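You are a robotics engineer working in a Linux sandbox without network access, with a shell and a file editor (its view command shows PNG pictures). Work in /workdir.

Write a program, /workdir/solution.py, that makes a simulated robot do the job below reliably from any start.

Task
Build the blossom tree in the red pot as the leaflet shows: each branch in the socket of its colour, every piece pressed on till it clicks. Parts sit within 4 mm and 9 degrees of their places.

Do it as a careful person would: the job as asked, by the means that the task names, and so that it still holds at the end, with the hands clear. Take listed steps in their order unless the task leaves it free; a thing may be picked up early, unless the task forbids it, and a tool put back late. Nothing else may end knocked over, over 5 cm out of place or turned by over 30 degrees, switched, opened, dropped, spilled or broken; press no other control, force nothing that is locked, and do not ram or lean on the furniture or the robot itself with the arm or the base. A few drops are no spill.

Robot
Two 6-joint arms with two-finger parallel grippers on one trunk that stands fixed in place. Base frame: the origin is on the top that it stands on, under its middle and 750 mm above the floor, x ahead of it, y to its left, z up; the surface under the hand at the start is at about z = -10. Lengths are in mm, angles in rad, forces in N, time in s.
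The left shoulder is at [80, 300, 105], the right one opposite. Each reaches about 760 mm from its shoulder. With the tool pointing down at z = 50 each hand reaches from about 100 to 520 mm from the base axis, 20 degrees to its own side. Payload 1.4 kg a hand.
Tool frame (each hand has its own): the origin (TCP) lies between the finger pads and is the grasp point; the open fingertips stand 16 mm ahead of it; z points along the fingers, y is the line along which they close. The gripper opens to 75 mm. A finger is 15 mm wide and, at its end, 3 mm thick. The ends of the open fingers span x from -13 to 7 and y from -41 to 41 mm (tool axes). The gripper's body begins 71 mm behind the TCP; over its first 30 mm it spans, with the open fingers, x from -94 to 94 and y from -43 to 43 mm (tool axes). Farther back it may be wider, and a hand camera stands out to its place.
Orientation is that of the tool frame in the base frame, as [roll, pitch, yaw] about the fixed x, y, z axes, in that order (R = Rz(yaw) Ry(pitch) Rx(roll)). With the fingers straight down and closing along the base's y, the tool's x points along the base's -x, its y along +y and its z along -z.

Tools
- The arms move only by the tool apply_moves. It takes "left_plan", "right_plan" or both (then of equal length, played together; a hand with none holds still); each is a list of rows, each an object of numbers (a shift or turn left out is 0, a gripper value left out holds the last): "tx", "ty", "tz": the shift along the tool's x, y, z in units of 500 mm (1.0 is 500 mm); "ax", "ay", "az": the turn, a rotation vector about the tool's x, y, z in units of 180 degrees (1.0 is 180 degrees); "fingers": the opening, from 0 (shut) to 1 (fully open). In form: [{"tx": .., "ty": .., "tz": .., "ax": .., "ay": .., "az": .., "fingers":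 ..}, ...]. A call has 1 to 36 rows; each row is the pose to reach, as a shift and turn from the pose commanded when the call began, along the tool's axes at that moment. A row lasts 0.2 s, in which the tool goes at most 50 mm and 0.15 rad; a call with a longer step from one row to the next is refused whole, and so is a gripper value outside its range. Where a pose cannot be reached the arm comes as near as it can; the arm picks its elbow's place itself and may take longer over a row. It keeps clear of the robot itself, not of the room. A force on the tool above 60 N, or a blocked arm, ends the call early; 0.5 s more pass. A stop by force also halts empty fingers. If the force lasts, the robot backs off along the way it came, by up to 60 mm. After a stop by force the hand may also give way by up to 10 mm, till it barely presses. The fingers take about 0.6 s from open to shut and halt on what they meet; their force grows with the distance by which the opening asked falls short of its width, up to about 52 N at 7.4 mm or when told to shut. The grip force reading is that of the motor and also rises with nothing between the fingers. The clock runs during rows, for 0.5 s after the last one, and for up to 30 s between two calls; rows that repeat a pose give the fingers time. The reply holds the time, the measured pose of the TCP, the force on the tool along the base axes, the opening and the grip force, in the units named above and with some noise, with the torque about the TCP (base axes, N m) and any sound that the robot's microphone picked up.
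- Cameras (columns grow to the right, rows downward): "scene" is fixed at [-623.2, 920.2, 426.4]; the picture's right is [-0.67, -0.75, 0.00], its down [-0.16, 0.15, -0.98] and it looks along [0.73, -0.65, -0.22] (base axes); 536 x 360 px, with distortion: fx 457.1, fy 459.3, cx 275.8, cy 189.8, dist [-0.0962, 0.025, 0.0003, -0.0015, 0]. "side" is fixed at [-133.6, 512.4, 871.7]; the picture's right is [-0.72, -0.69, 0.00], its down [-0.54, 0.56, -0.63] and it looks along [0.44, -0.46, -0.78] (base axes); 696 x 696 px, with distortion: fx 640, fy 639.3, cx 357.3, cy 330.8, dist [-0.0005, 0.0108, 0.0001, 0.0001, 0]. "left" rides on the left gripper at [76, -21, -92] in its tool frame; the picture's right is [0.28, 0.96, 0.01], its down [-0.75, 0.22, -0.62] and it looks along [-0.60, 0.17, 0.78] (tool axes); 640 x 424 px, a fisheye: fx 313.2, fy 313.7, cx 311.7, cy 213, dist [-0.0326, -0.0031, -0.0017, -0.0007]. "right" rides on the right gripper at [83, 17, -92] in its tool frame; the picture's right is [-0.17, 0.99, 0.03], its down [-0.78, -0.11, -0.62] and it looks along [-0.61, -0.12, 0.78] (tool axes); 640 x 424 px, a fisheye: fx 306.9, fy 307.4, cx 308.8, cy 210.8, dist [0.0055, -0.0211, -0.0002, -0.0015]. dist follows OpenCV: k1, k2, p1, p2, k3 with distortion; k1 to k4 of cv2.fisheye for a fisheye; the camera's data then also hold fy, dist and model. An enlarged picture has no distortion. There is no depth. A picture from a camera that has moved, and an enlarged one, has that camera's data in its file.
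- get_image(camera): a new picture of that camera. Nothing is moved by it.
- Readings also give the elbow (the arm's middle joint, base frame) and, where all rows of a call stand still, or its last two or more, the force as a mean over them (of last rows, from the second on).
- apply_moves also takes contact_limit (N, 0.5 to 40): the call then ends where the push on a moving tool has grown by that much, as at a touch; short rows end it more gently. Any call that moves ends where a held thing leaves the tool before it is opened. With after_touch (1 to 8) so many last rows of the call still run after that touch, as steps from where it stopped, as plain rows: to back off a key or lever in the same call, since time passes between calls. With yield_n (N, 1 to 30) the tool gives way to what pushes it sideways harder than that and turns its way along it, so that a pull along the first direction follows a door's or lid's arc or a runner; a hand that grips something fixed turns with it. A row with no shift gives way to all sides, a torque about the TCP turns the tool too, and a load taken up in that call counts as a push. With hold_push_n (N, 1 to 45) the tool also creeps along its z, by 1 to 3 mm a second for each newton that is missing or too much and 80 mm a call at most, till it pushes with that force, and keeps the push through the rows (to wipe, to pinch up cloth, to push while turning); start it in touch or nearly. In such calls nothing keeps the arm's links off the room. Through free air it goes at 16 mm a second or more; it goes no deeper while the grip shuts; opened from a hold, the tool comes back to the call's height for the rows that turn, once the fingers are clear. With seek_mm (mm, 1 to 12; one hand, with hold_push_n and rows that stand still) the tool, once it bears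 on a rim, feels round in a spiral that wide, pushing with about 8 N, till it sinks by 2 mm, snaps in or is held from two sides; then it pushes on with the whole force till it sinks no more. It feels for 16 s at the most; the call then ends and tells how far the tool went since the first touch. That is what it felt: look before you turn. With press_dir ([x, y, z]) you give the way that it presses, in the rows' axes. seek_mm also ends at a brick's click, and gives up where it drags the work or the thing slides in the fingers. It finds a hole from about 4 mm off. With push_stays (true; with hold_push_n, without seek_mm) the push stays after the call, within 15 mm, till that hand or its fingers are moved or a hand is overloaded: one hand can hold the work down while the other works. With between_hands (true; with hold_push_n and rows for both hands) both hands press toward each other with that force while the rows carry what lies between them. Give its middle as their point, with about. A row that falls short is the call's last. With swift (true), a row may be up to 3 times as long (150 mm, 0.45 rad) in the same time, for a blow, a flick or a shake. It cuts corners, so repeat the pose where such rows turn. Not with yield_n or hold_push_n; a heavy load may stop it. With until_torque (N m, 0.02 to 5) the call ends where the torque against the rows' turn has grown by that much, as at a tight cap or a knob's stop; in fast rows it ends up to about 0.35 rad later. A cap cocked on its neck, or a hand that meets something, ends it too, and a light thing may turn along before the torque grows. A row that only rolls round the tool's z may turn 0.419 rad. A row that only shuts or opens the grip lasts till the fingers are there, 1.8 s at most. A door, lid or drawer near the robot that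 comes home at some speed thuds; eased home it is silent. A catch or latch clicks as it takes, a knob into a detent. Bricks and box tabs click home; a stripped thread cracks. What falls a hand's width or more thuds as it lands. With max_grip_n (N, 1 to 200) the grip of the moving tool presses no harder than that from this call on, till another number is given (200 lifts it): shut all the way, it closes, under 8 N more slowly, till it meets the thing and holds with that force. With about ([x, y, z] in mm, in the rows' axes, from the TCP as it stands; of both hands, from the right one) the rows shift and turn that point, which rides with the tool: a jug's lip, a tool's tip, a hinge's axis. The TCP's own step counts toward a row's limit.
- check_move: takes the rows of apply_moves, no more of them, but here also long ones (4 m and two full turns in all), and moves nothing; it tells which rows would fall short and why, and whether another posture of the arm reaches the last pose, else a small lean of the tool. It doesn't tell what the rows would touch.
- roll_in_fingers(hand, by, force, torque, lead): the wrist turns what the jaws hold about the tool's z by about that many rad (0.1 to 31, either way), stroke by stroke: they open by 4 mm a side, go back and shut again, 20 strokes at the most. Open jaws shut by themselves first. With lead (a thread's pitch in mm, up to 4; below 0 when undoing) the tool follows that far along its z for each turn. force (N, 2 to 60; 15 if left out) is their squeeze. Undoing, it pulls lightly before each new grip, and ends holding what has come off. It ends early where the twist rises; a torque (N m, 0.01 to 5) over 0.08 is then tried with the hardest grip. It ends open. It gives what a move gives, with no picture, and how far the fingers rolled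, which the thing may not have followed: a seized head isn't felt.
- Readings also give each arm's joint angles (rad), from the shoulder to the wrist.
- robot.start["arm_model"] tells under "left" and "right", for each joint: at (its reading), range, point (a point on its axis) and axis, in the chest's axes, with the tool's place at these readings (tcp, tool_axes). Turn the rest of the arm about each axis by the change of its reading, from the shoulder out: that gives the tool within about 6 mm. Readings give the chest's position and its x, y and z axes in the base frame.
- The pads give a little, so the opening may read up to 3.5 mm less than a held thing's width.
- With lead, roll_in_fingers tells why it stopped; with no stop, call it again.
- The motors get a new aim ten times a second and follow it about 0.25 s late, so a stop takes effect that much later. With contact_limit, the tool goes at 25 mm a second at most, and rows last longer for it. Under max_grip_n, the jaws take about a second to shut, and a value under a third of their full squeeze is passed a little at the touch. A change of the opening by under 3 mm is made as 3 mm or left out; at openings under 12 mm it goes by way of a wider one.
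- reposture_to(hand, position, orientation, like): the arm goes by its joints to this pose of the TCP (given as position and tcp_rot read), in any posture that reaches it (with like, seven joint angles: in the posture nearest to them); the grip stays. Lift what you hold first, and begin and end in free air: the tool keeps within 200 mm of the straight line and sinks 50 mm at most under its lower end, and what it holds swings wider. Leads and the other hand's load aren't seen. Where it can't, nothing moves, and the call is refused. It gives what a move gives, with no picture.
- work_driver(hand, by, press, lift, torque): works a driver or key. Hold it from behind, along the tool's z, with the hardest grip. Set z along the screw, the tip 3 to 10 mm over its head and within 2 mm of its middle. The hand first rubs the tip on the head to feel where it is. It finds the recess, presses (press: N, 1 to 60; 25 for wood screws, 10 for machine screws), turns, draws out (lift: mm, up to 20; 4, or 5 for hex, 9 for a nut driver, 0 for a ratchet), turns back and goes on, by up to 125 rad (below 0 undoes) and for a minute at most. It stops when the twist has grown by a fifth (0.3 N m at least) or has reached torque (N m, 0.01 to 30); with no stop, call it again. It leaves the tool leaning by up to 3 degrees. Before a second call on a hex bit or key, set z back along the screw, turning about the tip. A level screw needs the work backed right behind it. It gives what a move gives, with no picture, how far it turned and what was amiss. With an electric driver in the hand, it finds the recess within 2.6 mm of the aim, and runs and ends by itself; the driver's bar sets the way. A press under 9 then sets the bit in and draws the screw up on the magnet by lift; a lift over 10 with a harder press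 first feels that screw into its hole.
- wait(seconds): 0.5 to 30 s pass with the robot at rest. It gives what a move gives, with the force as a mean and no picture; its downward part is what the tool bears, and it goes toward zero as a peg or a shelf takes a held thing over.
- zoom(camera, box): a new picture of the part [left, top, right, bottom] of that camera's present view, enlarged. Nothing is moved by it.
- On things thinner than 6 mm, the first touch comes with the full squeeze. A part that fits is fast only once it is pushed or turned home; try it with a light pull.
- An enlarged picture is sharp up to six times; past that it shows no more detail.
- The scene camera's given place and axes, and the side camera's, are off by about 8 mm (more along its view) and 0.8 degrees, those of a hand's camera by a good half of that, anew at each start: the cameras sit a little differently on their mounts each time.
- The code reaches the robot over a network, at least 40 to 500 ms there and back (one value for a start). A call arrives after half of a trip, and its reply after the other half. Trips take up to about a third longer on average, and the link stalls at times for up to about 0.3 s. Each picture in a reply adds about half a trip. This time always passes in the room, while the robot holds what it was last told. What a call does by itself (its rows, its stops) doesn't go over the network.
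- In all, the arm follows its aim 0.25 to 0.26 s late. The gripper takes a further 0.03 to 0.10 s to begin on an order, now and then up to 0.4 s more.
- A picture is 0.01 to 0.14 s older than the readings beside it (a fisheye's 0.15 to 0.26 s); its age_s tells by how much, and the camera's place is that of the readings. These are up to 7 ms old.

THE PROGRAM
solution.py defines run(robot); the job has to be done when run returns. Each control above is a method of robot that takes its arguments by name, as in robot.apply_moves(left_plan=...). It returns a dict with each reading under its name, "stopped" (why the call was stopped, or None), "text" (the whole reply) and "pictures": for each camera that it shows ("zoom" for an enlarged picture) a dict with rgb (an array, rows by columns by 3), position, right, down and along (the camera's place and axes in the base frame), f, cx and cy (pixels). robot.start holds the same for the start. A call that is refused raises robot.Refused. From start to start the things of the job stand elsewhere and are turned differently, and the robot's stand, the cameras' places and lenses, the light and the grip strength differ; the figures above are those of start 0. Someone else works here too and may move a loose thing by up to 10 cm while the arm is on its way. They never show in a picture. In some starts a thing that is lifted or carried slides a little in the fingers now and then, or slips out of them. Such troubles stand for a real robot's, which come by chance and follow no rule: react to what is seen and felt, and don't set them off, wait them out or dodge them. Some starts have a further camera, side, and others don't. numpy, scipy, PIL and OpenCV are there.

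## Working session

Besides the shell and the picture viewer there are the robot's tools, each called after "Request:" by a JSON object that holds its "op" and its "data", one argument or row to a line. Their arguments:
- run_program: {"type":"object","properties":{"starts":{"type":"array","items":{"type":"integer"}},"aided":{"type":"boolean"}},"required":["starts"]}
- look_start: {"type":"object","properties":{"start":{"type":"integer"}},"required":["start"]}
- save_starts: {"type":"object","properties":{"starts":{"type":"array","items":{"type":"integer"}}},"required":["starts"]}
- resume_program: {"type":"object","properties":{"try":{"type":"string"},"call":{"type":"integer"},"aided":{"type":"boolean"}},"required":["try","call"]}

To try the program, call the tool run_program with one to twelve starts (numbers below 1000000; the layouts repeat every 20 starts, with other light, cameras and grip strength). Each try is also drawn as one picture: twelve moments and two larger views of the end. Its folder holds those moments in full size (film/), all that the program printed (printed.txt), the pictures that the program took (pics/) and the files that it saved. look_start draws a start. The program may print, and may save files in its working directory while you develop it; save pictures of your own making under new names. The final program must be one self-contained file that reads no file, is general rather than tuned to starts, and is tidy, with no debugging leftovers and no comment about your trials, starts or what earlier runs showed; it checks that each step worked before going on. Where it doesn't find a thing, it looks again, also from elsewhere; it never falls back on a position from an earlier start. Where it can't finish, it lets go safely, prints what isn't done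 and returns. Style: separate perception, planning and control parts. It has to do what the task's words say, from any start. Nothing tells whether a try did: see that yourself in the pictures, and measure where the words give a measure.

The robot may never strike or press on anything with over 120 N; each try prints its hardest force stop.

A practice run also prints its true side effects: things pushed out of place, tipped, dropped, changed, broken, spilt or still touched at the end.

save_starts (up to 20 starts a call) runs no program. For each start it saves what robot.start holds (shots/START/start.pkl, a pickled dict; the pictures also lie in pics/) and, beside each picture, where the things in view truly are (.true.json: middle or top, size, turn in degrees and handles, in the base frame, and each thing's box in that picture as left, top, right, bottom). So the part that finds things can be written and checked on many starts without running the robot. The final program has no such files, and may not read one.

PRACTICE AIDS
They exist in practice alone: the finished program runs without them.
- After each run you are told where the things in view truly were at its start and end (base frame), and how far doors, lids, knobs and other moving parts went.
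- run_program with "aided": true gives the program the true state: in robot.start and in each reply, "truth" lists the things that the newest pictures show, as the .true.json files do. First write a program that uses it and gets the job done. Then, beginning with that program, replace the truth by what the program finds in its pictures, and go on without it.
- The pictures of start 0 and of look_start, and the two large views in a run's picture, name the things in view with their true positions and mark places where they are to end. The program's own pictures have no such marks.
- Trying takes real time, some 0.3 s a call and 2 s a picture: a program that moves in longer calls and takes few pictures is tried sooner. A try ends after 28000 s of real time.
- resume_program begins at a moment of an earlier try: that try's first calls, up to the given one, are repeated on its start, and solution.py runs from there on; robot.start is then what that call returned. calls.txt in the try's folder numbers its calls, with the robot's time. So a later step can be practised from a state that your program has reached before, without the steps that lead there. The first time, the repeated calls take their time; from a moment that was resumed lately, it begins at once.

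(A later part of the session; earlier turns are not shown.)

```bash
cd /workdir; sed -n 1,330p src/30_perception.py
```

```text
# ======================================================================================
# Perception: one Kalman filter holds the errors of both arms and the poses of all things.
# It is fed by the outlines of the things in the pictures of the hands' cameras.
# ======================================================================================


class Belief:
    """What is known of the arms and the things, with the covariance of its errors."""

    def __init__(self):
        self.cov = np.zeros((0, 0))
        self.scale, self.scale_index = 1.0, self.reserve([0.05]).start
        self.table, self.table_index = -5.0, self.reserve([6.0]).start
        self.arms, self.things, self.fixtures = [], [], []

    def reserve(self, spreads):
        old = len(self.cov)
        self.cov = np.pad(self.cov, (0, len(spreads)))
        self.cov[old:, old:] = np.diag(np.square(spreads))
        return slice(old, len(self.cov))

    def loosen(self, index, spreads):
        self.cov[index, index] += np.diag(np.square(spreads))

    def fade(self, index, share):
        self.cov[index] *= share
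        self.cov[:, index] *= share

    def nudge(self, step):
        self.scale += step[self.scale_index]
        self.table += step[self.table_index]
        for item in self.arms + self.things:
            item.nudge(step)

    def snapshot(self):
        state = dict(vars(self), cov=self.cov.copy(), things=list(self.things))
        return [(self, state)] + [(item, dict(vars(item))) for item in self.arms + self.things]

    def restore(self, snapshot):
        for item, state in snapshot:
            vars(item).update(state)
        self.cov, self.things = self.cov.copy(), list(self.things)

    @contextmanager
    def imagining(self):
        """Whatever is changed in the belief meanwhile is undone afterwards."""
        before = self.snapshot()
        try:
            yield
        finally:
            self.restore(before)

    def solve(self, rows, weight, pull, taken):
        """One step of an iterated update; gives the whole correction and the new covariance."""
        spread = self.cov @ rows.T
        gain = spread @ np.linalg.inv(np.eye(len(rows)) + weight @ rows @ spread)
        cov = self.cov - gain @ weight @ spread.T
        return gain @ (pull + weight @ rows @ taken), (cov + cov.T) / 2

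    def add(self, name, shape):
        """A new thing, which is out of the way till it is found."""
        self.things.append(Thing(self, name, shape))
        return self.things[-1]


class Arm:
    """Where an arm and its camera truly are, given what its motors read."""

    SLACK = 0.09 * DEG

    def __init__(self, belief, side, mount, reading):
        self.belief, self.side, self.reading = belief, side, reading
        self.base, self.mount, self.opening = pose(at=SHOULDERS[side]), mount, FULL_OPENING
        self.offset, self.slack, self.gains = np.zeros(6), np.zeros(6), np.ones(3)
        self.sag = np.array([0, 0.08, 0.1, 0.35, 0.5, 0.5]) * DEG
        self.base_index = belief.reserve([10, 10, 10, DEG, DEG, DEG])
        self.mount_index = belief.reserve([3, 3, 7, 0.5 * DEG, 0.5 * DEG, 0.5 * DEG])
        self.offset_index = belief.reserve(np.array([1, 1, 1, 4, 3, 5]) * DEG)
        self.sag_index = belief.reserve(np.array([0, 0.06, 0.08, 0.3, 0.4, 0.4]) * DEG)
        self.slack_index = belief.reserve(np.full(6, self.SLACK))
        self.load = weight_torques(reading)

    def read(self, reading, opening):
        """Takes in new motor readings; the unexplained part of the error fades with motion."""
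        share = np.exp(-norm(reading - self.reading) / 0.3 - 0.03)
        self.belief.fade(self.slack_index, share)
        self.belief.loosen(self.slack_index, np.full(6, self.SLACK * np.sqrt(1 - share**2)))
        self.slack = self.slack * share
        self.reading, self.opening, self.load = reading, opening, weight_torques(reading)

    def nudge(self, step):
        self.base = self.base @ small_pose(step[self.base_index])
        self.mount = self.mount @ small_pose(step[self.mount_index])
        self.offset = self.offset + step[self.offset_index]
        self.sag = self.sag + step[self.sag_index]
        self.slack = self.slack + step[self.slack_index]

    def joints(self):
        return self.reading + self.offset + self.sag * self.load + self.slack

    def reading_for(self, joints):
        rough = joints - self.offset - self.slack
        return rough - self.sag * weight_torques(rough)

    def joints_for(self, tool):
        return joints_for(inverse(self.base) @ tool)

    def room(self, joints):
        return joint_room(joints - self.offset)

    def pose(self):
        return self.base @ tool_pose(self.joints())

    def camera(self):
        return self.pose() @ self.mount

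    def motion(self):
        """How the tool moves with each error of the belief."""
        out = np.zeros((6, len(self.belief.cov)))
        twists = adjoint(self.base) @ joint_twists(self.joints())
        out[:, self.base_index] = adjoint(self.base)
        out[:, self.offset_index] = out[:, self.slack_index] = twists
        out[:, self.sag_index] = twists * self.load
        return out

    def camera_motion(self):
        out = self.motion()
        out[:, self.mount_index] = adjoint(self.camera())
        return out


class Thing:
    """A part whose pose is kept relative to its holder: the room (None), an arm or a part."""

    turn_known, taken_from = False, None

    def __init__(self, belief, name, shape):
        self.belief, self.name, self.shape = belief, name, shape
        self.holder, self.local, self.index = None, pose(at=-500 * X), belief.reserve(np.zeros(6))

    def nudge(self, step):
        self.local = self.local @ small_pose(step[self.index])

    def pose(self):
        return self.local if self.holder is None else self.holder.pose() @ self.local

    def point(self, nominal):
        return carry(self.pose(), self.belief.scale * np.asarray(nominal, float))

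    def centre(self):
        return self.point(self.shape.centre)

    def root(self):
        return self.holder.root() if isinstance(self.holder, Thing) else self

    def motion(self):
        size = (6, len(self.belief.cov))
        out = np.zeros(size) if self.holder is None else self.holder.motion()
        out[:, self.index] = adjoint(self.pose())
        return out

    def put(self, holder, local, spreads):
        self.holder, self.local = holder, local
        self.belief.fade(self.index, 0)
        self.belief.loosen(self.index, spreads)

    def stand(self, frame, height, shift=4.0, spin=4 * DEG):
        """Sets it upright at a nominal height over the table."""
        belief, up, self.turn_known = self.belief, self.index.start + 2, False
        frame = raised(frame, belief.table + belief.scale * height - frame[2, 3])
        self.put(None, frame, [shift, shift, 0.5, 0.3 * DEG, 0.3 * DEG, spin])
        link = np.eye(len(belief.cov))
        link[up, belief.table_index], link[up, belief.scale_index] = 1, height
        belief.cov = link @ belief.cov @ link.T

    def hand_to(self, holder):
        """Changes the holder and keeps the pose."""
        frame, motion = self.pose(), self.motion()
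        self.holder, self.local = holder, frame
        if holder is not None:
            self.local, motion = inverse(holder.pose()) @ frame, motion - holder.motion()
        link = np.eye(len(self.belief.cov))
        link[self.index] = adjoint(inverse(frame)) @ motion
        self.belief.cov = link @ self.belief.cov @ link.T

    def move_to(self, local):
        """Takes another pose in its holder, as uncertain in the holder's axes as before."""
        link = np.eye(len(self.belief.cov))
        link[self.index, self.index] = adjoint(pose(local[:3, :3].T @ self.local[:3, :3]))
        self.local, self.belief.cov = local, link @ self.belief.cov @ link.T

    def loosen(self, shift, spin, frame=None):
        """Allows for an unknown small motion, in the axes of a frame (else its own)."""
        link = np.eye(6) if frame is None else adjoint(inverse(self.pose()) @ frame)
        link = link * np.r_[np.broadcast_to(shift, 3), np.broadcast_to(spin, 3)]
        self.belief.cov[self.index, self.index] += link @ link.T


class Picture:
    """An enlarged, undistorted picture of a hand's camera, with the arm's readings."""

    def __init__(self, data, arm, reading, opening):
        self.arm, self.reading, self.opening = arm, reading, opening
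        self.rgb = cv2.GaussianBlur((data["rgb"] * arm.gains).astype(np.float32), (0, 0), 0.8)
        self.focal = np.array([data["f"], data.get("fy", data["f"])])
        self.middle = np.array([data["cx"], data["cy"]])
        self.size = np.array(self.rgb.shape[1::-1])

    def project(self, points):
        return points[..., :2] / np.maximum(points[..., 2:], 1) * self.focal + self.middle

    def share_shown(self, thing):
        pixels = self.project(carry(inverse(self.arm.camera()), thing.point(thing.shape.points)))
        return np.mean(((pixels > 0) & (pixels < self.size)).all(1))


def grey_gains(rgb):
    """Channel gains that make the commonest tint, that of table and fingers, a middle grey."""
    pixels = np.asarray(rgb, float)[::16, ::16].reshape(-1, 3) + 1
    pixels = pixels[(pixels.max(1) < 250) & (pixels.min(1) > 0.45 * pixels.max(1))]
    tints = pixels / pixels.mean(1, keepdims=True)
    alike = cdist(tints, tints) < 0.07
    grey = alike[alike.sum(1).argmax()]
    return np.sqrt(130 / np.percentile(pixels[grey], 60)) / np.median(tints[grey], 0)


def sample(image, pixels):
    return cv2.remap(image, pixels.astype(np.float32), None, cv2.INTER_LINEAR,
                     borderMode=cv2.BORDER_REPLICATE)


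def likeness(rgb, look):
    """From 0 to 1, how much colours look like a material."""
    hue, saturation, value = cv2.split(cv2.cvtColor(rgb + 2, cv2.COLOR_RGB2HSV))
    middle, tolerance, pale, deep, dim, bright = np.moveaxis(np.asarray(look, np.float32), -1, 0)
    faults = [(abs((hue - middle + 180) % 360 - 180) - tolerance) / 12,
              np.maximum(pale - saturation, saturation - deep) / 0.14,
              np.maximum(dim - value, value - bright) / 40]
    return np.exp(-sum(np.maximum(fault, 0) ** 2 for fault in faults))


def contrast(change):
    grey = change.mean(-1)
    return np.sqrt(grey**2 + 3 * ((change - grey[..., None]) ** 2).sum(-1))


def edge_score(slope, inner, outer):
    """Rates an edge by its contrast and by the material's being on its inner side only."""
    return slope / (slope + 8) * (inner - 0.6 * np.minimum(inner, outer))


class Outline:
    """Visible points of the outline of a thing or of an arm's fingertips, in its own frame."""

    def __init__(self, owner, points, normals, materials):
        self.owner, self.points, self.normals, self.materials = owner, points, normals, materials
        self.hues = np.array(list(HUES.values()))[materials]

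    def place(self, picture, to_camera):
        self.scale = self.owner.belief.scale if isinstance(self.owner, Thing) else 1.0
        self.frame = to_camera @ self.owner.pose()
        self.seen = carry(self.frame, self.scale * self.points)
        self.pixels = picture.project(self.seen)
        self.per_mm = picture.focal[0] / np.median(self.seen[:, 2])


def paint(belief, picture):
    """Draws all solids from far to near; gives the map of their numbers and their outlines."""
    to_camera, solids = inverse(picture.arm.camera()), []
    items = [(thing, thing.shape, belief.scale) for thing in belief.things]
    items += [(arm, Shape(finger_solids(arm.opening)), 1.0) for arm in belief.arms]
    for owner, shape, scale in items:
        seen = carry(to_camera @ owner.pose(), scale * shape.points)
        pixels, starts = picture.project(seen).astype(np.float32), shape.starts[:-1]
        depths = norm(np.add.reduceat(seen, starts), axis=1) / np.diff(shape.starts)
        shown = ((np.minimum.reduceat(seen[:, 2], starts) > 5)
                 & (np.maximum.reduceat(pixels, starts) > 0).all(1)
                 & (np.minimum.reduceat(pixels, starts) < picture.size).all(1))
        for i in np.flatnonzero(shown):
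            hull = starts[i] + cv2.convexHull(pixels[starts[i]:shape.starts[i + 1]],
                                              returnPoints=False)[:, 0]
            solids.append((depths[i], owner, shape.materials[i],
                           np.c_[pixels[hull], np.c_[shape.points[hull], np.ones(len(hull))]
                                 / seen[hull, 2:]]))
    solids.sort(key=lambda solid: -solid[0])
    numbers = np.full(picture.rgb.shape[:2], -1, np.int32)
    for i, solid in enumerate(solids):
        cv2.fillConvexPoly(numbers, np.round(16 * solid[3][:, :2]).astype(np.int32), i, shift=4)
    return numbers, solids


def behind_fingers(belief, picture, points):
    rays = unit(picture.arm.camera()[:3, 3] - points)
    ways = points + np.arange(0, 30, 2)[:, None, None] * rays
    return np.any([in_fingers(carry(inverse(arm.pose()), ways), arm.opening)
                   for arm in belief.arms], (0, 1))


def outlines(belief, picture, owners, spacing=4.0):
    """The outlines that the belief expects in a picture."""
    numbers, solids = paint(belief, picture)
    wanted = [i for i, solid in enumerate(solids) if solid[1] in owners and solid[2] < len(HUES)]
    if not wanted:
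        return []
    begin = np.vstack([solids[i][3] for i in wanted])
    run = np.vstack([np.roll(solids[i][3], -1, 0) for i in wanted]) - begin
    lengths = norm(run[:, :2], axis=1) + 1e-9
    ends = np.cumsum(lengths)
    marks = np.arange(spacing / 2, ends[-1], spacing)
    edge = np.searchsorted(ends, marks)
    at = begin[edge] + run[edge] * (1 - (ends[edge] - marks) / lengths[edge])[:, None]
    inside = (at[:, :2] > 6).all(1) & (at[:, :2] < picture.size - 7).all(1)
    at, edge = at[inside], edge[inside]
    normals = run[edge][:, [1, 0]] * [1, -1] / lengths[edge, None]
    number = np.repeat(wanted, [len(solids[i][3]) for i in wanted])[edge]
    materials = np.array([solid[2] for solid in solids] + [-1])

    def beside(distance):
        return numbers[tuple(np.round(at[:, :2] + distance * normals).astype(int).T[::-1])]

    free = beside(-1.2) == number
    for distance in (1.5, 4):
        behind = materials[beside(distance)]
        free &= (beside(distance) < number) & (behind != materials[number]) & (behind != PLAIN)
    out = []
    for owner in owners:
        own = free & np.array([solid[1] is owner for solid in solids])[number]
        if isinstance(owner, Thing):
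            own[own] = ~behind_fingers(belief, picture, owner.point(at[own, 2:5] / at[own, 5:]))
        if own.sum() >= 12:
```

```bash
cd /workdir; sed -n 330,581p src/30_perception.py
```

```text
        if own.sum() >= 12:
            out.append(Outline(owner, at[own, 2:5] / at[own, 5:], normals[own],
                               materials[number[own]]))
    return out


def colour_share(belief, picture, thing, material):
    """How far the picture shows a material where the belief expects it on a thing."""
    numbers, solids = paint(belief, picture)
    family = [other for other in belief.things if other.root() is thing]
    own = [solid[1] in family and MATERIALS[solid[2]] == material for solid in solids]
    pixels = picture.rgb[np.array(own + [False])[numbers]]
    return likeness(pixels[None], HUES[material]).mean() if len(pixels) > 20 else 0.0


def find_edges(picture, outline, reach):
    """For each outline point: how far out along its normal the best edge lies, and its score."""
    steps = np.arange(-np.ceil(reach) - 3, np.ceil(reach) + 3.01, 0.5)
    normals = outline.normals[:, None]
    line = outline.pixels[:, None] + steps[:, None] * normals
    strip = np.mean([sample(picture.rgb, line + side * normals[..., ::-1] * [1, -1])
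                     for side in (-1.5, 0, 1.5)], 0)
    slope, steps = contrast(strip[:, 8:-4] - strip[:, 4:-8]), steps[6:-6]
    like = likeness(strip, outline.hues[:, None])
    score = edge_score(slope, like[:, 2:-10], like[:, 10:-2]) * np.exp(-0.5 * (steps / reach) ** 2)
    score = score[:, 1:-1]
    score *= (slope[:, 1:-1] >= slope[:, :-2]) & (slope[:, 1:-1] > slope[:, 2:])
    rows, best = np.arange(len(score)), score.argmax(1)
    before, peak, after = (slope[rows, best + k] for k in range(3))
    fine = np.clip(0.5 * (before - after) / (before - 2 * peak + after - 1e-6), -0.5, 0.5)
    return steps[best + 1] + 0.5 * fine, score[rows, best]


def find_shift(picture, outline, reach):
    """The shift in the picture, within reach, at which the whole outline fits best; its score."""
    cell = max(1.0, reach / 30, 0.5 * outline.per_mm)
    small = cv2.resize(picture.rgb, None, fx=1 / cell, fy=1 / cell, interpolation=cv2.INTER_AREA)
    span = int(np.ceil(reach / cell))
    chosen = slice(None, None, max(1, len(outline.pixels) // 120))
    pixels, normals = (outline.pixels[chosen] + 0.5) / cell - 0.5, outline.normals[chosen]

    def around(image, at):
        padded, (x, y) = np.pad(image, span + 4, mode="edge"), np.round(at).astype(int).T + 4
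        return np.lib.stride_tricks.sliding_window_view(padded, (2 * span + 1,) * 2)[y, x]

    slope, inner, outer = np.zeros((3, len(pixels), 2 * span + 1, 2 * span + 1), np.float32)
    across, down = (cv2.Sobel(small, -1, *order, scale=0.25) for order in ((1, 0), (0, 1)))
    slopes = [contrast(np.float32(x) * across + np.float32(y) * down) for x, y, _ in ring(16)[:8]]
    bins = np.round(np.arctan2(normals[:, 1], normals[:, 0]) * 8 / np.pi) % 8
    for k in range(8):
        slope[bins == k] = around(np.maximum(slopes[k] - slopes[k - 4], 0) / 2, pixels[bins == k])
    for material in set(outline.materials[chosen]):
        like, own = likeness(small, HUES[MATERIALS[material]]), outline.materials[chosen] == material
        inner[own], outer[own] = (around(like, (pixels + d * normals)[own]) for d in (-1.5, 1.5))
    shifts = np.stack(np.meshgrid(*[np.arange(-span, span + 1)] * 2), -1)
    total = edge_score(slope, inner, outer).mean(0) * (1 - 0.15 * (shifts**2).sum(2) / span**2)
    return cell * shifts.reshape(-1, 2)[total.argmax()], total.max()


def relative_rows(belief, picture, owner, camera_motion):
    """How an owner's pose against the camera, and its size, change with the belief's errors."""
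    rows = np.zeros((7, len(belief.cov)))
    rows[:6] = adjoint(inverse(owner.pose())) @ (owner.motion() - camera_motion)
    rows[6, belief.scale_index] = isinstance(owner, Thing)
    return rows


def outline_rows(picture, outline):
    """How far each outline point moves along its normal with the owner's pose and size."""
    seen = outline.seen
    sideways = outline.normals * picture.focal / seen[:, 2:]
    slope = np.c_[sideways, -(sideways * seen[:, :2]).sum(1) / seen[:, 2]] @ outline.frame[:3, :3]
    return np.c_[slope, np.cross(outline.scale * outline.points, slope),
                 (slope * outline.points).sum(1)]


def evidence(outline, rows, misses, weights):
    """Condenses edge measurements, allowing for blur and for the shapes' own small errors."""
    rows = np.c_[rows, np.ones(len(rows))]
    weight, pull = rows.T @ (rows * weights[:, None]), rows.T @ (weights * misses)
    blur = weight[:7, 7] / (weight[7, 7] + 1 / 0.4**2)
    weight, pull = weight[:7, :7] - np.outer(blur, weight[7, :7]), pull[:7] - blur * pull[7]
    centre = outline.scale * outline.points.mean(0)
    noise = np.zeros((7, 7))
    noise[:6, :6] = adjoint(pose(at=centre)) * ([0.06] * 3 + [0.15 * DEG] * 3)
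    noise[:3, 6] = 0.004 * outline.seen.mean(0) @ outline.frame[:3, :3]
    soften = np.linalg.inv(np.eye(7) + weight @ noise @ noise.T)
    return soften @ weight, soften @ pull


def align(belief, picture, owners):
    """Fits the belief to a picture; gives for each owner the share of its outline that fits."""
    taken, cov, shares = np.zeros(len(belief.cov)), belief.cov, {}
    for stage, reach_mm in enumerate((None, 3.0, 2.0, 1.3, 0.8, 0.5)):
        if stage in (0, 1, 3):
            expected = outlines(belief, picture, owners)
        to_camera, motion = inverse(picture.arm.camera()), picture.arm.camera_motion()
        parts, shares = [], {}
        for outline in expected:
            outline.place(picture, to_camera)
            link, rows = relative_rows(belief, picture, outline.owner, motion), outline_rows(
                picture, outline)
            doubt = np.sqrt(np.percentile((rows @ (link @ belief.cov @ link.T) * rows).sum(1), 90))
            if reach_mm is None:
                if doubt < outline.per_mm:
                    continue
                shift, _ = find_shift(picture, outline, min(3 * doubt, 200))
                misses = outline.normals @ shift
                weights = np.full(len(rows), 8 / len(rows) / outline.per_mm**2)
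            else:
                reach = max(2.5, min(reach_mm * outline.per_mm * max(1, doubt / outline.per_mm / 6),
                                     3 * doubt + outline.per_mm))
                misses, scores = find_edges(picture, outline, reach)
                weights = ((scores > 0.08) * np.minimum(scores / 0.3, 1) / 2
                           / (1 + (misses / (0.4 * reach)) ** 2) ** 2 / max(1, reach / 4) ** 2)
                near = abs(misses) < max(1.2, 0.3 * outline.per_mm)
                shares[outline.owner] = np.mean((scores > 0.08) & near)
            parts.append((link, *evidence(outline, rows, misses, weights)))
        if parts:
            link, weights, pulls = zip(*parts)
            step, cov = belief.solve(np.vstack(link), block_diag(*weights), np.hstack(pulls), taken)
            belief.nudge(step - taken)
            taken = step
    belief.cov = cov
    return shares


FITS = 0.4  # the share of an outline that has to lie on edges for a thing to count as seen


def observe(belief, picture, owners):
    """Takes in those of the owners that the picture bears out; gives their shares."""
    picture.arm.read(picture.reading, picture.opening)
    before = belief.snapshot()
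    while owners:
        shares = align(belief, picture, owners)
        owners = [owner for owner, share in shares.items() if share >= FITS]
        if len(owners) == len(shares):
            return shares
        belief.restore(before)
    return {}


def locate(belief, picture, thing, guesses, reach_mm, companions=()):
    """Fits a thing from the likeliest of some guessed poses in its holder; gives its share."""
    picture.arm.read(picture.reading, picture.opening)
    before, to_camera, rated = belief.snapshot(), inverse(picture.arm.camera()), []
    for guess in guesses:
        thing.local = guess
        for outline in outlines(belief, picture, [thing]):
            outline.place(picture, to_camera)
            rated.append((find_shift(picture, outline, reach_mm * outline.per_mm)[1], guess))
    best, result = 0.0, before
    for _, guess in sorted(rated, key=lambda pair: -pair[0])[:3]:
        belief.restore(before)
        thing.move_to(guess)
        share = observe(belief, picture, [thing, *companions]).get(thing, 0.0)
        if share > best + 0.02:
            best, result = share, belief.snapshot()
    belief.restore(result)
    return best


def fit_mount(belief, pictures):
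    """Finds a camera's place on its hand from pictures of the fingers; tells if that worked."""
    arm, before = pictures[0].arm, belief.snapshot()
    best, result = 0.7, before
    for depth in (0, 5, -5, 10, -10, 15, -15):
        belief.restore(before)
        arm.mount = arm.mount @ pose(at=depth * Z)
        share = min(observe(belief, picture, [arm]).get(arm, 0) for picture in pictures)
        if share > best + 0.02:
            best, result = share, belief.snapshot()
    belief.restore(result)
    return result is not before


def sweep(belief, pictures, shape, height, area, yaws, sizes=(1.0,), cell=2.0, count=3):
    """Searches an area of the table for an upright shape; gives the best (score, pose) pairs."""
    margin = int(max(norm(p[:2]) for p, _, _ in shape.probes) * belief.scale * max(sizes) / cell) + 2
    xs, ys = (np.arange(low - margin * cell, high + margin * cell, cell) for low, high in area)
    grid = np.stack([*np.meshgrid(xs, ys, indexing="ij"), np.zeros((len(xs), len(ys)))], -1)
    floor, views, layers = belief.table + belief.scale * height, [], {}
    for picture in pictures:
        with belief.imagining():
            picture.arm.read(picture.reading, picture.opening)
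            numbers, solids = paint(belief, picture)
            clear = np.float32([isinstance(s[1], Thing) for s in solids] + [True])[numbers]
            clear[[0, -1]] = clear[:, [0, -1]] = 0
            views.append((picture, inverse(picture.arm.camera()), clear))

    def layer(material, z):
        if (material, z) not in layers:
            total, seen = 0, 0.3
            for picture, to_camera, clear in views:
                pixels = picture.project(carry(to_camera, grid + (floor + z) * Z))
                shown = sample(clear, pixels)
                total = total + shown * likeness(sample(picture.rgb, pixels), HUES[material]) ** 2
                seen = seen + shown
            layers[material, z] = cv2.GaussianBlur(total / seen, (0, 0), 0.7)
        return layers[material, z]

    rows, columns = len(xs) - 2 * margin, len(ys) - 2 * margin
    best, best_yaw = np.full((rows, columns), -np.inf), np.zeros((rows, columns))
    points = np.array([point for point, _, _ in shape.probes])
    for yaw in yaws:
        for size in sizes:
            score = np.zeros((rows, columns), np.float32)
            placed = belief.scale * size * points @ about(Z, yaw).T
            for (x, y, z), (_, material, weight) in zip(placed, shape.probes):
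                i, j = margin + round(x / cell), margin + round(y / cell)
                score += weight * layer(material, 3 * round(z / 3))[i:i + rows, j:j + columns]
            best_yaw[score > best] = yaw
            best = np.maximum(best, score)
    best /= sum(max(weight, 0) for _, _, weight in shape.probes)
    places, found = grid[margin:-margin, margin:-margin] + floor * Z, []
    for _ in range(count):
        peak = np.unravel_index(best.argmax(), best.shape)
        found.append((best[peak], upright(places[peak], best_yaw[peak])))
        best[norm(places - places[peak], axis=2) < 22] = -np.inf
    return found


def spot_flowers(belief, picture, area, height, cell=2.0):
    """Yellow and green patches of a flower's size that no known thing explains.

    Gives (score, kind, place) for each, supposing that it lies at a height over the table.
    """
    picture.arm.read(picture.reading, picture.opening)
    xs, ys = (np.arange(low, high, cell) for low, high in area)
    grid = np.stack(np.meshgrid(xs, ys, belief.table + height, indexing="ij"), -1)[:, :, 0]
    pixels = picture.project(carry(inverse(picture.arm.camera()), grid))
    free = cv2.erode(np.float32(paint(belief, picture)[0] < 0), np.ones((5, 5)), borderValue=0)
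    shown, (red, green, blue) = sample(free, pixels), cv2.split(sample(picture.rgb, pixels))
    offsets = cell / belief.scale * np.moveaxis(np.mgrid[-15:16, -15:16], 0, -1)

    def patch(radius, at=(0, 0)):
        inside = np.float32(norm(offsets - at, axis=2) < radius)
        return inside / inside.sum()

    tints = {"blossom": green - blue - 3 * np.maximum(green - red, 0),
             "sprig": np.minimum(2 * (green - red), green - blue)}
    spots = []
    for kind, tint in tints.items():
        tint = np.maximum(tint, 0)
        middle = cv2.filter2D(tint, -1, patch(13))
        around = np.sort([cv2.filter2D(tint, -1, patch(5, 23 * at[:2])) for at in ring(10)], 0)
        score = (middle - around[-4:].mean(0)) / (middle + 25)
        peaks = ((score == cv2.dilate(score, np.uint8(patch(24) > 0))) & (score > 0.2)
                 & (cv2.filter2D(shown, -1, patch(15)) > 0.9))
        spots += [(value, kind, place) for value, place in zip(score[peaks], grid[peaks])]
    return sorted(spots, key=lambda spot: -spot[0])
```

```bash
cd /workdir/dev; cat build.py ed.py e6.py e7.py rs.py sm.sh ev.sh; cat mock.py; ls ../ ; ls ../runs 2>/dev/null | tail -30
```

```text
import sys,glob
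src='\n\n'.join(open(f).read() for f in sorted(glob.glob('/workdir/src/*.py')))
open('/workdir/dev/core.py','w').write(src)
if len(sys.argv)>1:
    if sys.argv[1]=='final': open('/workdir/solution.py','w').write(src)
    else: open('/workdir/solution.py','w').write("import sys; sys.path.insert(0,'/workdir/dev')\n"+open(sys.argv[1]).read())
def sub(f,a,b):
    import glob
    f=glob.glob(f'/workdir/src/{f}*')[0] if f[0].isdigit() else f
    s=open(f).read();assert s.count(a)==1,(f,a,s.count(a));open(f,'w').write(s.replace(a,b,1))
def swap(f,start,end,new):
    import glob
    f=glob.glob(f'/workdir/src/{f}*')[0] if f[0].isdigit() else f
    s=open(f).read();assert s.count(start)==1,(start,s.count(start));i=s.index(start);j=s.index(end,i+len(start)) if end else len(s);open(f,'w').write(s[:i]+new+s[j:])
from dbg import *
def run(robot):
    hook();trace();core.print=lambda *a:log('PRINT',*a)
    try: core.run(Spy(robot))
    except BaseException: log('CRASH',__import__('traceback').format_exc())
    log('end');Log.flush()
from dbg import *
def run(robot):
    hook();trace();core.print=lambda *a:log('PRINT',*a)
    import json
    key=min(json.load(open('/workdir/dev/resume.json')),key=lambda k:abs(k['time']-robot.start['time']))
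    try:
        b=load(key['run'],key['ck'],robot)['b'];log('RESUME',key)
        wood={}
        for p in b.todo:
            if isinstance(p,FlowerPart) and 'anchors' not in vars(p):
                T=next(t for t in b.belief.things if t.name=='trunk')
                p.anchors=[BranchPart(t.name.split()[0],t,T) for t in b.belief.things if 'branch' in t.name]
        exec(key.get('code',''),globals(),locals())
        for k in range(key['n']): b.mount(b.todo[0]);b.todo.pop(0)
    except BaseException: log('CRASH',__import__('traceback').format_exc())
    log('end');Log.flush()
# rs.py RUN:CK:N[:code] ... -> writes resume.json and prints the calls
import sys,json,re
out=[]
for a in sys.argv[1:]:
    run,ck,n,*code=a.split(':',3)
    l=next(l for l in open(f'/workdir/runs/{run}/log.txt') if f'CHECKPOINT {ck} ' in l)
    call,t=re.match(r'\[(\d+) (\d+)s',l).groups();out.append(dict(run=run,ck=ck,n=int(n),time=float(t),code=''.join(code)));print(run,'call',call,t)
json.dump(out,open('/workdir/dev/resume.json','w'))
#!/bin/bash
# summary of a run's logs
for d in /workdir/runs/$1_start*; do echo "== $(basename $d) $(grep -c PART $d/log.txt) parts $(tail -1 $d/log.txt | cut -c1-30)"; grep "PRINT\|CRASH\|ANEW\|Error" $d/log.txt | grep -v "Not done\|Stopped" | sed 's/PRINT//; s/ branch//g; s/^\[\([0-9]*\) [^]]*\]/\1/' | cut -c1-${2:-140} | head -${3:-6}; done
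#!/bin/bash
# ev.sh RUN from to [width]: condensed log
./lg.sh $1 400 | awk -v a=$2 -v b=$3 '$1>=a && $1<=b' | grep -v "TROUBLE in \(advance\|line\|pick\|insert\|bring\|recover\)\|REPLY {'stopped\|CHECKPOINT\|${5:-zzzz}" | sed 's/; the commanded pose is now the measured one//; s/clicked=//; s/blossom/bl/g; s/ on the / /' | cut -c1-${4:-120}
from dbg import *
from tru import truth
import sys,io,contextlib,traceback
def job(n):
    st=world(n);crew=st['crew'];B=crew.belief;rng=np.random.default_rng(n);ev=[];t0=time.time();rows=[0]
    B.things=[t for t in B.things if t.name not in PETALS]
    def send(s,aims,opening,options):
        s.aim=aims[-1];op=s.arm.opening;rows[0]+=len(aims)+4
        if opening is not None: op=opening if opening or 'max_grip_n' not in options else b.todo[0].width
        s.arm.read(s.aim-s.bias-s.drag*s.friction,op)
    Hand.holds=lambda s:True;Hand.send=send;Hand.picture=lambda *a:None;Hand.can_aim_at=lambda *a:True;Hand.press=lambda s,p,f,*a:bool(f) and not (os.environ.get("HARD") and f is FlowerPart.held_forces)
    core.observe=lambda B,p,o:{x:.9 for x in o}
    def loc(B,p,t,g,*a,**k): t.move_to(g[rng.integers(min(6,len(g)))]);return .9
    core.locate=loc
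    class C(Crew):
        def __new__(c,r): return crew
    core.Crew=C;b=Builder(None);core.Crew=Crew
    b.survey.find_wood=lambda:(st['pot'],st['trunk'],st['br'])
    T=truth(n-20);P=[np.array(t['centre']) for t in T if t['name'].split()[-1] in PETALS]
    from scipy.spatial import Delaunay
    lo,hi=np.min(P,0)-12,np.max(P,0)+12
    for k in range(100000):
        if len(P)==14: break
        p=rng.uniform(lo,hi)
        if norm((P-p)[:,:2],axis=1).min()>46 and norm(p[:2]-[60,-300])>115: P.append(p)
    def ff(fl):
        for f,i in zip(fl,rng.permutation(14)): f.stand(upright(P[i]),BOARD_HEIGHT);B.things.append(f)
        if os.environ.get('TOP'):
            f=fl[rng.integers(14)];f.local=raised(f.local@pose(about(Z,rng.uniform(0,7))@about(Y,56*DEG)),3.7);f.turn_known=True
    b.survey.find_flowers=ff
    fc=crew.face
    def face(*a,**k):
        r=fc(*a,**k)
        if not r:
            ev.append('')
            if 0:
                h,t,d=a;sp=crew.space(h);V=lambda d,**k:len(list(__import__('itertools').islice(viewpoints(sp,t,d,14,rng,**k),50)))
                ev.append(f'({V(d)},{V(d,spare=130)},{V((280,380))},{V((280,380),spare=130)})')
        return r
    crew.face=face
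    pp=core.plan_path;from collections import Counter;cnt=Counter()
    def plan_path(sp,a,b,gap,*r):
        p=pp(sp,a,b,gap,*r)
        if p: cnt[gap,len(p)>2]+=1
        return p
    core.plan_path=plan_path
    sd=b.chooser.steadying
    def steadying(h,t,p):
        r=sd(h,t,p)
        if p.anchors: ev.append(f'({h.side[0]}{r[1].name[0].upper() if r[1] else "-"}{r[0]*10:.0f})')
        return r
    b.chooser.steadying=steadying
    pk=b.fitter.pick
    def pick(h,p): ev.append('*'*int(lean_of(p.thing.pose())>.5));ev.append(h.side[0] if p.holder else f'>{p.seat()[:2,3]}');pk(h,p)
    b.fitter.pick=pick
    def mount(p):
        try: b.advance(p)
        except Trouble as t: ev.append(f'[{p.name}: {t} @{traceback.extract_tb(t.__traceback__)[-2].name}]');raise
    b.mount=mount
    y0=yaw_of(st['pot'].pose())
    try: b.take_stock();b.build();b.leave()
    except Trouble as t: ev.append('FAIL');pickle.dump((B,b.todo[0]),open(f'/tmp/mock{n}.pkl','wb'))
    return f'{n} turn{(yaw_of(st["pot"].pose())-y0)/DEG:.0f} '+''.join(ev)+f' {time.time()-t0:.0f}s robot {rows[0]*.2:.0f}s'
if __name__=='__main__':
    from multiprocessing import Pool
    for s in Pool(2,maxtasksperchild=1).imap(job,[int(a) for a in sys.argv[1:]] or range(20,40)): print(s,flush=True)
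dev
pics
runs
shots
solution.py
src
start0
view
034_start0
035_start0
036_start0
037_start0
037_start1
037_start2
037_start3
038_start2
038_start3
038_start4
038_start5
038_start6
038_start7
038_start8
038_start9
039_start0
039_start1
039_start10
039_start11
039_start15
039_start2
039_start3
039_start4
039_start5
039_start6
039_start7
039_start8
040_start7
041_start5
042_start7
```

```bash
cd /workdir/dev; cat dbg.py; cat lg.sh; ./ev.sh 042_start7 120 230 150 | head -70
```

```text
from core import *
import core,pickle,time,os
np.set_printoptions(precision=2,suppress=True,linewidth=170)
def draw(belief,pic,owners=None,size=533,text='',crop=False):
    owners=owners or belief.things+belief.arms
    os_=outlines(belief,pic,owners);tc=inverse(pic.arm.camera())
    for o in os_: o.place(pic,tc)
    x0=np.zeros(2);sd=pic.size.max()
    if crop and os_:
        u=np.vstack([o.pixels for o in os_]);lo,hi=u.min(0)-15,u.max(0)+15;sd=(hi-lo).max();x0=(lo+hi)/2-sd/2
    k=size/sd;im=cv2.warpAffine(pic.rgb[...,::-1],np.array([[k,0,-k*x0[0]],[0,k,-k*x0[1]]]),(size,size),flags=cv2.INTER_LINEAR)
    im=(255*(np.clip(im,0,255)/255)**.75).astype(np.uint8)
    for o in os_:
        r,s=find_edges(pic,o,max(2.5,.5*o.per_mm))
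        for u,a,b in zip(o.pixels,r,s):
            cv2.circle(im,tuple(int(v) for v in np.round((u-x0)*k*16)),13,(255,255,0) if b>.08 and abs(a)<max(1.2,.3*o.per_mm) else (255,0,255),-1,cv2.LINE_AA,4)
    im=np.ascontiguousarray(im[::-1,::-1])
    cv2.putText(im,text,(4,14),0,.45,(0,0,0),3);cv2.putText(im,text,(4,14),0,.45,(255,255,255),1)
    return im
def sheet(ims,name='a',cols=3):
    ims=list(ims);ims+=[ims[0]*0]*(-len(ims)%cols)
    cv2.imwrite(f'/workdir/view/{name}.png',np.vstack([np.hstack(ims[i:i+cols]) for i in range(0,len(ims),cols)]))
def p6(T): return np.r_[T[:3,3],Rotation.from_matrix(T[:3,:3]).as_euler('xyz',degrees=True)]
def nm(o): return getattr(o,'name',None) or o.side
def sh(s): return ' '.join(f'{nm(o)}:{v:.2f}' for o,v in s.items())
def armstr(a): return f'{a.side} off{a.offset/DEG} sag{a.sag/DEG} base{p6(a.base)}'
class Log:
    f=None;n=0;calls=0;t0=time.time();depth=0;time=0
def log(*a):
    if Log.f is None: Log.f=open('log.txt','w')
    print(f'[{Log.calls} {Log.time:.0f}s {time.time()-Log.t0:.0f}]',*a,file=Log.f,flush=True)
class Spy:
    def __init__(s,r): s.r=r;s.start=r.start;s.Refused=r.Refused
    def __getattr__(s,k):
        if k.startswith('__') or k=='r': raise AttributeError(k)
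        def f(**kw):
            Log.calls+=1;r=getattr(s.r,k)(**kw);Log.time=r.get('time',Log.time)
            x={k:v for k,v in r.items() if not k.startswith(('left_','right_','chest','truth','text','time','pictures','left joints','right joints')) and v}
            if x and k=='apply_moves': log('REPLY',x)
            if r.get('truth'): Log.truth=r['truth']
            return r
        return f
    def __getstate__(s): return {}
def hook(job=None):
    """log every picture once, with the belief as it stands when the next robot call is made"""
    ob,lo,pi,se=core.observe,core.locate,Hand.picture,Hand.send;pend=[]
    def flush():
        for p in pend:
            B=p.arm.belief
            if hasattr(p,'txt'): cv2.imwrite(f'ov_{p.n:04d}.jpg',draw(B,p,size=640,text=f'{p.n} {p.arm.side} {p.txt}'))
        pend.clear()
    def observe(B,p,o):
        s=ob(B,p,o)
        if not Log.depth: p.txt=sh(s);log('see',p.n,p.arm.side,p.txt,'| miss' if not s else '','s=%.4f'%B.scale)
        return s
    def locate(B,p,t,*a,**k):
        Log.depth+=1;s=lo(B,p,t,*a,**k);Log.depth-=1;p.txt=f'loc {t.name}:{s:.2f}';log('locate',p.n,p.arm.side,p.txt);return s
    def picture(s,*a,**k):
        flush();p=pi(s,*a,**k);p.n=Log.calls;pend.append(p);p.txt=''
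        if getattr(Log,'keep',1):
            rgb=p.rgb;p.rgb=None;pickle.dump(p,open(f'pic_{p.n:04d}.pkl','wb'));p.rgb=rgb
        return p
    def send(s,*a,**k): flush();return se(s,*a,**k)
    core.observe=observe;core.locate=locate;Hand.picture=picture;Hand.send=send;Log.flush=flush;log('start')
def loadpic(run,n):
    import glob
    d=glob.glob(f'/workdir/runs/{run}')[0];p=pickle.load(open(f'{d}/pic_{n:04d}.pkl','rb'))
    p.rgb=cv2.GaussianBlur((cv2.imread(sorted(glob.glob(f'{d}/pics/*_zoom.png'),key=lambda f:int(f.split('/')[-1].split('_')[0]))[sorted(glob.glob(f'{d}/pic_*.pkl')).index(f'{d}/pic_{n:04d}.pkl')-len(glob.glob(f'{d}/pic_*.pkl'))])[...,::-1]*p.arm.gains).astype(np.float32),(0,0),.8);return p
def save(name,**st):
    Log.flush();pickle.dump(st,open(f'ck_{name}.pkl','wb'));log('CHECKPOINT',name,Log.calls)
def load(run,name,robot):
    st=pickle.load(open(f'/workdir/runs/{run}/ck_{name}.pkl','rb'));sp=Spy(robot)
    for h in st['crew'].hands: h.robot=sp;h.reply=robot.start;h.__dict__.setdefault('swing',h.arm.reading[0]);h.__dict__.setdefault('drag',np.zeros(6));h.__dict__.setdefault('bias',np.zeros(6));h.__dict__.setdefault('friction',JOINT_FRICTION)
    return st
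def rep(h): return f"{h.side} F{h.value('contact_force')} op{h.value('opening')} g{h.value('gripper_force')} tcp{p6(h.arm.pose())}"
def picns(r): return sorted(int(f[-8:-4]) for f in __import__('glob').glob(f'/workdir/runs/{r}/pic_*.pkl'))
class NoRobot: start={};Refused=Exception
def trace():
    import functools
    def wrap(cls,name,post=None):
        f=getattr(cls,name)
        @functools.wraps(f)
        def g(s,*a,**k):
            for x in a:
                if isinstance(x,Part): Log.part=x
            try: r=f(s,*a,**k)
            except Trouble as t: log('TROUBLE in',name,t);raise
            if post: log(name,post(s,a,k,r))
            return r
        setattr(cls,name,g)
    def off():
        p=getattr(Log,'part',None)
        if p is None or p.thing is None: return ''
        o=p6(p.offset());return f'off{o.round(1)}' if norm(o[:3])<40 else ''
    def st(h): return f"{h.side[0]} F{h.value('contact_force').round().astype(int)} op{h.value('opening')} g{h.value('gripper_force'):.0f} {off()}"
    wrap(Hand,'line',lambda s,a,k,r:f'e{(s.arm.pose()-a[0])[:3,3].round(1)} {st(s)}')
    wrap(Hand,'feel_down',lambda s,a,k,r:st(s))
    wrap(Hand,'grip',lambda s,a,k,r:st(s))
    pl=Hand.play
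    def play(s,aims,*a,**k):
        pl(s,aims,*a,**k)
        if __import__('sys')._getframe(1).f_code.co_name=='press': log(' push',s.value('contact_force').round(),s.value('opening'),off(),'tip',(carry(s.arm.pose(),FINGERTIP)-Log.tip).round(1),(turn_vector(s.arm.pose()@inverse(Log.T))/DEG).round(1),'oth',s.reply[('left' if s.side=='right' else 'right')+'_contact_force'][2])
    pr=Hand.press
    def press(s,p,f,*a,**k):
        Log.T=s.arm.pose();Log.tip=carry(s.arm.pose(),FINGERTIP)
        if f: log('press',s.side[0],p6(s.arm.pose()).round(),'d',(p-Log.tip).round(1),a,'st',strain(s.arm,s.arm.joints(),p,-f[-1]*Z))
        return pr(s,p,f,*a,**k)
    Hand.press=press
    wrap(Chooser,'steadying',lambda s,a,k,r:f'{r[0]:.2f} {r[1] and r[1].name}')
    Hand.play=play
    wrap(Chooser,'turn_seat',lambda s,a,k,r:f'{a[0].side} {r:.2f}')
    wrap(Chooser,'ease',lambda s,a,k,r:f'{r:.2f}')
    wrap(Fitter,'choose_press',lambda s,a,k,r:f'{r[0].side}')
    wrap(Builder,'turn_tree',lambda s,a,k,r:p6(s.pot.pose()))
    wrap(Builder,'best_flower',lambda s,a,k,r:f'{a[0].side} {r[0]:.2f} {r[1] and r[1].centre().round()}')
    wrap(Survey,'find_flowers',lambda s,a,k,r:f'{sum(f in s.belief.things for f in a[0])}/{len(a[0])}')
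    wrap(Fitter,'watch',lambda s,a,k,r:off())
    pp=core.plan_path
    def plan_path(sp,a,b,gap,*r):
        t=time.time();p=pp(sp,a,b,gap,*r)
        if not p or gap<30: log('path',sp.arm.side,gap,p and len(p),'%.1fs'%(time.time()-t),*((sp.clearance([a,b]),a,b) if not p and gap<20 else ()))
        return p
    core.plan_path=plan_path
    ta=Hand.take_aim_anew
    def anew(s): log('ANEW aim',s.aim,'at',s.arm.reading);ta(s)
    Hand.take_aim_anew=anew
    fc=Crew.face
    def face(s,*a,**k):
        r=fc(s,*a,**k)
        if not r: log('NOFACE')
        return r
    Crew.face=face
    for n in ('pick','bring','insert','release','push_home'): wrap(Fitter,n,lambda s,a,k,r:f'DONE {off()} clicked={Log.part.clicked} local{p6(Log.part.thing.local).round(1)}')
    for n in ('advance','recover'): wrap(Builder,n)
    mo=Builder.mount
    def mount(s,part):
        if part.holder is None: log('RELAY',part.seat()[:3,3]);return mo(s,part)
        save(str(19-len(s.todo)),b=s,crew=s.crew);log('PART',19-len(s.todo),part.name);return mo(s,part)
    Builder.mount=mount
def world(n):
    old=n in (21,22,23,24,28,29,34,38)
    st=load(f'{"019" if old else "025"}_start{n}','wood',NoRobot);B=st['crew'].belief
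    if old: B.fixtures.pop();st['fl']=[]
    st['trunk'].shape=trunk_shape()
    for c in st['br']: st['br'][c].shape=branch_shape(c)
    return st
def seat_it(p): s=p.seat();p.thing.holder=p.holder;p.thing.local=inverse(p.holder.pose())@s
#!/bin/bash
sed 's/ tcp[^]]*]//; s/ s=.*//; s/  */ /g; s/\[ /[/g; s/ branch//g; s/^\[\([0-9]*\) [^]]*\]/\1/; s/:0\./:/g' /workdir/runs/$1/log.txt | cut -c1-${2:-130}
120 line e[0.6 -0.1 0.3] l F[1 -1 0] op0.0 g40 off[-0.4 -0.2 0.6 -0.2 0. 1.8]
121 line e[0.9 -0.1 2.8] l F[0 0 2] op0.0 g40 off[-0.4 -0.2 0.6 -0.2 0. 1.8]
124 line e[-0.2 1.7 0.1] r F[-1 -4 -1] op0.0 g37 off[-0.4 -0.2 0.6 -0.2 0. 1.8]
125 see 125 right bl:91 pot:68 trunk:64 red:47 blue:97 sprig:90 bl:90 
125 watch off[0.1 0.3 1.2 -0.5 -0.1 1.3]
126 line e[-0.5 0.7 -0.9] r F[0 2 1] op0.0 g36 off[0.1 0.3 1.2 -0.5 -0.1 1.3]
127 line e[-0.5 0.6 -0.9] r F[0 1 0] op0.0 g36 off[0.1 0.3 1.2 -0.5 -0.1 1.3]
128 line e[-0.1 0.8 1.3] r F[1 1 2] op0.0 g36 off[0.1 0.3 1.2 -0.5 -0.1 1.3]
128 press r [207. -69. 169. 180. 20. -120.] d [-2.8 -4.1 -2.2] (10,) st [0. 0.11 0.13 0.15 -0.01 -0. ]
129 push [-1. -1. 7.] 0.0 off[0.1 0.3 1.2 -0.5 -0.1 1.3] tip [-0.4 -0.7 -1.1] [-0.2 0.2 0.1] oth 19.1
130 push [-1. 1. 12.] 0.0 off[0.1 0.3 1.2 -0.5 -0.1 1.3] tip [-0.4 -1.5 -2. ] [-0.3 0.3 -0. ] oth 19.0
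131 push [2. 0. 17.] 0.0 off[0.1 0.3 1.2 -0.5 -0.1 1.3] tip [-0.6 -1.5 -2.7] [-0.2 0.3 -0.2] oth 17.3
132 push [-1. -1. 19.] 0.0 off[0.1 0.3 1.2 -0.5 -0.1 1.3] tip [-1. -2.1 -4.6] [-0.8 0.7 -0.2] oth 17.7
133 REPLY {'heard': 'snap'}
133 push [-0. 1. 21.] 0.0 off[0.1 0.3 1.2 -0.5 -0.1 1.3] tip [-1.8 -3.7 -8. ] [-1.3 0.9 -0.2] oth 18.2
134 push [-0. 2. 2.] 0.0 off[0.1 0.3 1.2 -0.5 -0.1 1.3] tip [0.3 -0.4 -1.1] [0.2 0.1 -0.3] oth 17.8
135 line e[-0.2 -0.8 -2.5] r F[-2 -1 -1] op0.0 g36 off[0.1 0.3 1.2 -0.5 -0.1 1.3]
136 line e[1. 0.1 -0.9] r F[-2 0 -2] op0.0 g36 off[0.1 0.3 1.2 -0.5 -0.1 1.3]
138 line e[-0.6 -0.1 -0.3] l F[-5 3 -3] op0.0 g40 off[0.1 0.3 1.2 -0.5 -0.1 1.3]
139 line e[0.4 -0.2 -1.1] l F[-2 0 -2] op0.0 g40 off[0.1 0.3 1.2 -0.5 -0.1 1.3]
140 see 140 right bl:87 pot:71 trunk:90 red:46 sprig:93 bl:88 
140 watch off[-0.3 -0.2 0.8 -0.5 -0.1 0.8]
140 push_home DONE off[-0.3 -0.2 0.8 -0.5 -0.1 0.8] True local[107.2 0.2 41.7 -0.5 -0.1 -179.2]
140 PART 8 sprig blue (right)
140 best_flower right 0.29 [257. -452. 20.]
144 locate 144 right loc sprig:96
146 line e[-0.3 -0.2 -1.2] r F[0 0 1] op42.3 g0 
147 locate 147 right loc sprig:93
148 line e[-0.5 0.6 -0.3] r F[-1 0 0] op42.3 g0 
149 grip r F[0 0 0] op27.5 g4 
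150 line e[0. 0.7 0.1] r F[-1 -1 -1] op27.5 g4 
151 locate 151 right loc sprig:90
151 pick DONE False local[8.5 -0.2 22.5 -161.2 -29.2 144.3]
151 turn_seat right 0.41
154 bring DONE off[-0.6 -2.6 21.6 -0.3 -0.3 -0.1] False local[8.5 -0.2 22.5 -161.2 -29.2 144.3]
156 see 155 right sprig:91 trunk:65 blue:82 green:85 
156 see 156 left sprig:76 pot:89 trunk:68 blue:78 white:76 green:68 
156 watch off[-2.1 -1.8 22.2 0.1 -0. 1.4]
157 line e[-0.2 0.8 -1.2] r F[1 3 1] op30.2 g10 off[0.8 0.2 12.2 -0. 0.1 0.1]
159 see 158 right sprig:92 trunk:40 blue:82 green:71 
159 see 159 left sprig:76 pot:85 trunk:68 blue:80 white:96 green:57 
159 watch off[0.9 0.5 11.8 -0.1 0.1 0.2]
160 line e[-0.6 0.4 -0.2] r F[1 1 0] op30.2 g10 off[0.4 0.5 12.2 -0.2 -0. -0.1]
161 feel_down r F[-1 -2 0] op30.2 g9 off[0.9 1.3 2.8 0. -0.3 0.2]
162 line e[-0.6 0.5 1.6] r F[0 0 1] op30.2 g10 off[0.6 0.6 2.1 -0.1 -0.3 0. ]
162 press r [300. 121. 155. 180. 35. -123.] d [-0.7 -2.7 -11.8] (2.5, array([-0.04, -0.21, 0. ])) st [0. 0.12 0.09 0.21 0.01 0. ]
163 push [-1. -1. 4.] 30.2 off[-0.1 0.4 -0.6 -0.1 -0.1 -0.1] tip [0.2 -0.7 -2.7] [-0.2 0. -0.2] oth 1.7
164 push [-1. -1. 5.] 30.2 off[-0.7 0.2 -1.3 0.1 0.2 -0.2] tip [0.4 -1.2 -3.4] [-0.5 0.2 -0.2] oth 0.5
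165 push [2. 4. 11.] 30.2 off[-1.3 0.2 -1.6 0.1 0.4 -0.3] tip [0.5 -1.9 -3.8] [-0.6 0.2 -0.3] oth 1.3
166 REPLY {'heard': 'snap'}
166 push [-2. -0. 9.] 30.2 off[-5.2 1.7 -3.9 0.5 1.4 -0.4] tip [-1. -5.6 -6.1] [-1.6 0.6 -0.4] oth 1.1
167 push [-3. -5. -3.] 30.2 off[-2.7 -0.2 -0.6 0. 0.5 -0.8] tip [0.8 -3.2 -2.8] [-0.7 0.1 -0.8] oth 0.8
167 insert DONE off[-2.7 -0.2 -0.6 0. 0.5 -0.8] True local[8.9 -0.1 22.3 -159.9 -28.8 142.6]
168 grip r F[-2 -4 -1] op42.0 g0 off[-0. -0. -0. -0. 0. -0.]
169 line e[1.2 0.4 -0.7] r F[1 1 0] op42.0 g0 off[-0. -0. -0. -0. 0. -0.]
171 see 170 right sprig:94 trunk:66 blue:77 
171 see 171 left sprig:91 pot:85 trunk:70 blue:72 green:62 
171 watch off[-0.2 -0. 0. -0. 0.2 -0.4]
171 release DONE off[-0.2 -0. 0. -0. 0.2 -0.4] True local[50.3 -29.2 34.7 -0. 0.2 -15.4]
171 PART 9 bl blue (left)
171 best_flower right 0.30 [173. -446. 19.]
175 locate 175 right loc bl:92
176 line e[0.3 0. -1.1] r F[-1 -1 0] op42.0 g0 
177 locate 177 right loc bl:97
178 line e[-0.2 -0.2 -0.7] r F[-1 0 0] op42.0 g0 
179 grip r F[0 0 0] op27.5 g4 
180 line e[-0.1 1.1 -1.1] r F[-1 0 -2] op27.5 g4 
181 locate 181 right loc bl:82
181 pick DONE False local[9.1 -0.1 21.8 -160.8 -29.7 144.3]
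181 turn_seat right 0.45
```

```bash
cd /workdir/dev; cat snaps.py; python3 snaps.py "039_*"
```

```text
import sys,re,glob
for pat in sys.argv[1:]:
  for d in sorted(glob.glob('/workdir/runs/'+pat)):
    o=[];L=open(d+'/log.txt').read().split('\n');k=0
    for i,l in enumerate(L):
        m=re.search(r'PART (\d+)',l)
        if m:
            p=int(m[1]);k=0;mx=0
            if p==5: o.append('|')
        m=re.search(r'push \[(.*?)\] ([\d.]+) off\[(.*)\]',l)
        if m:
            k+=1;mx=max(mx,float(m[1].split()[2]))
            if 'snap' in L[i-1]: o.append(f"{mx:.0f}"+(f"({float(m[3].split()[2]):.0f})" if p>4 and float(m[3].split()[2])<-2 else ''))
        elif 'snap' in L[i-1]: o.append('0')
    print(d.split('/')[-1],' '.join(o))
039_start0 
039_start1 16 11 20 20 30 | 11 14 12
039_start10 18 12 12 11 11 | 8 7 6 6(-3) 7 3 11 2 5(-2) 6 11(-2) 10 8(-2) 10(-3)
039_start11 34 12 14
039_start15 25 12 18
039_start2 21 11 11 12 19 | 5 7 8 5 8 6 6 7 7(-2) 0 6 5 9(-2)
039_start3 22 24 21 32 20 | 7 4
039_start4 15 24 34 33 24 | 8 10 8 11(-2) 10(-2) 8(-3) 7 8(-2) 5 8(-2) 6(-3) 10(-2) 11 7(-2)
039_start5 9
039_start6 9 10 24 19 33 | 18 5
039_start7 11 24 32 20 36 | 11
039_start8 15 12 10 11 19 | 2 6 8 4 11(-2) 7(-2) 10 10(-3) 8(-2) 5 7 8 12 11(-3)
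```

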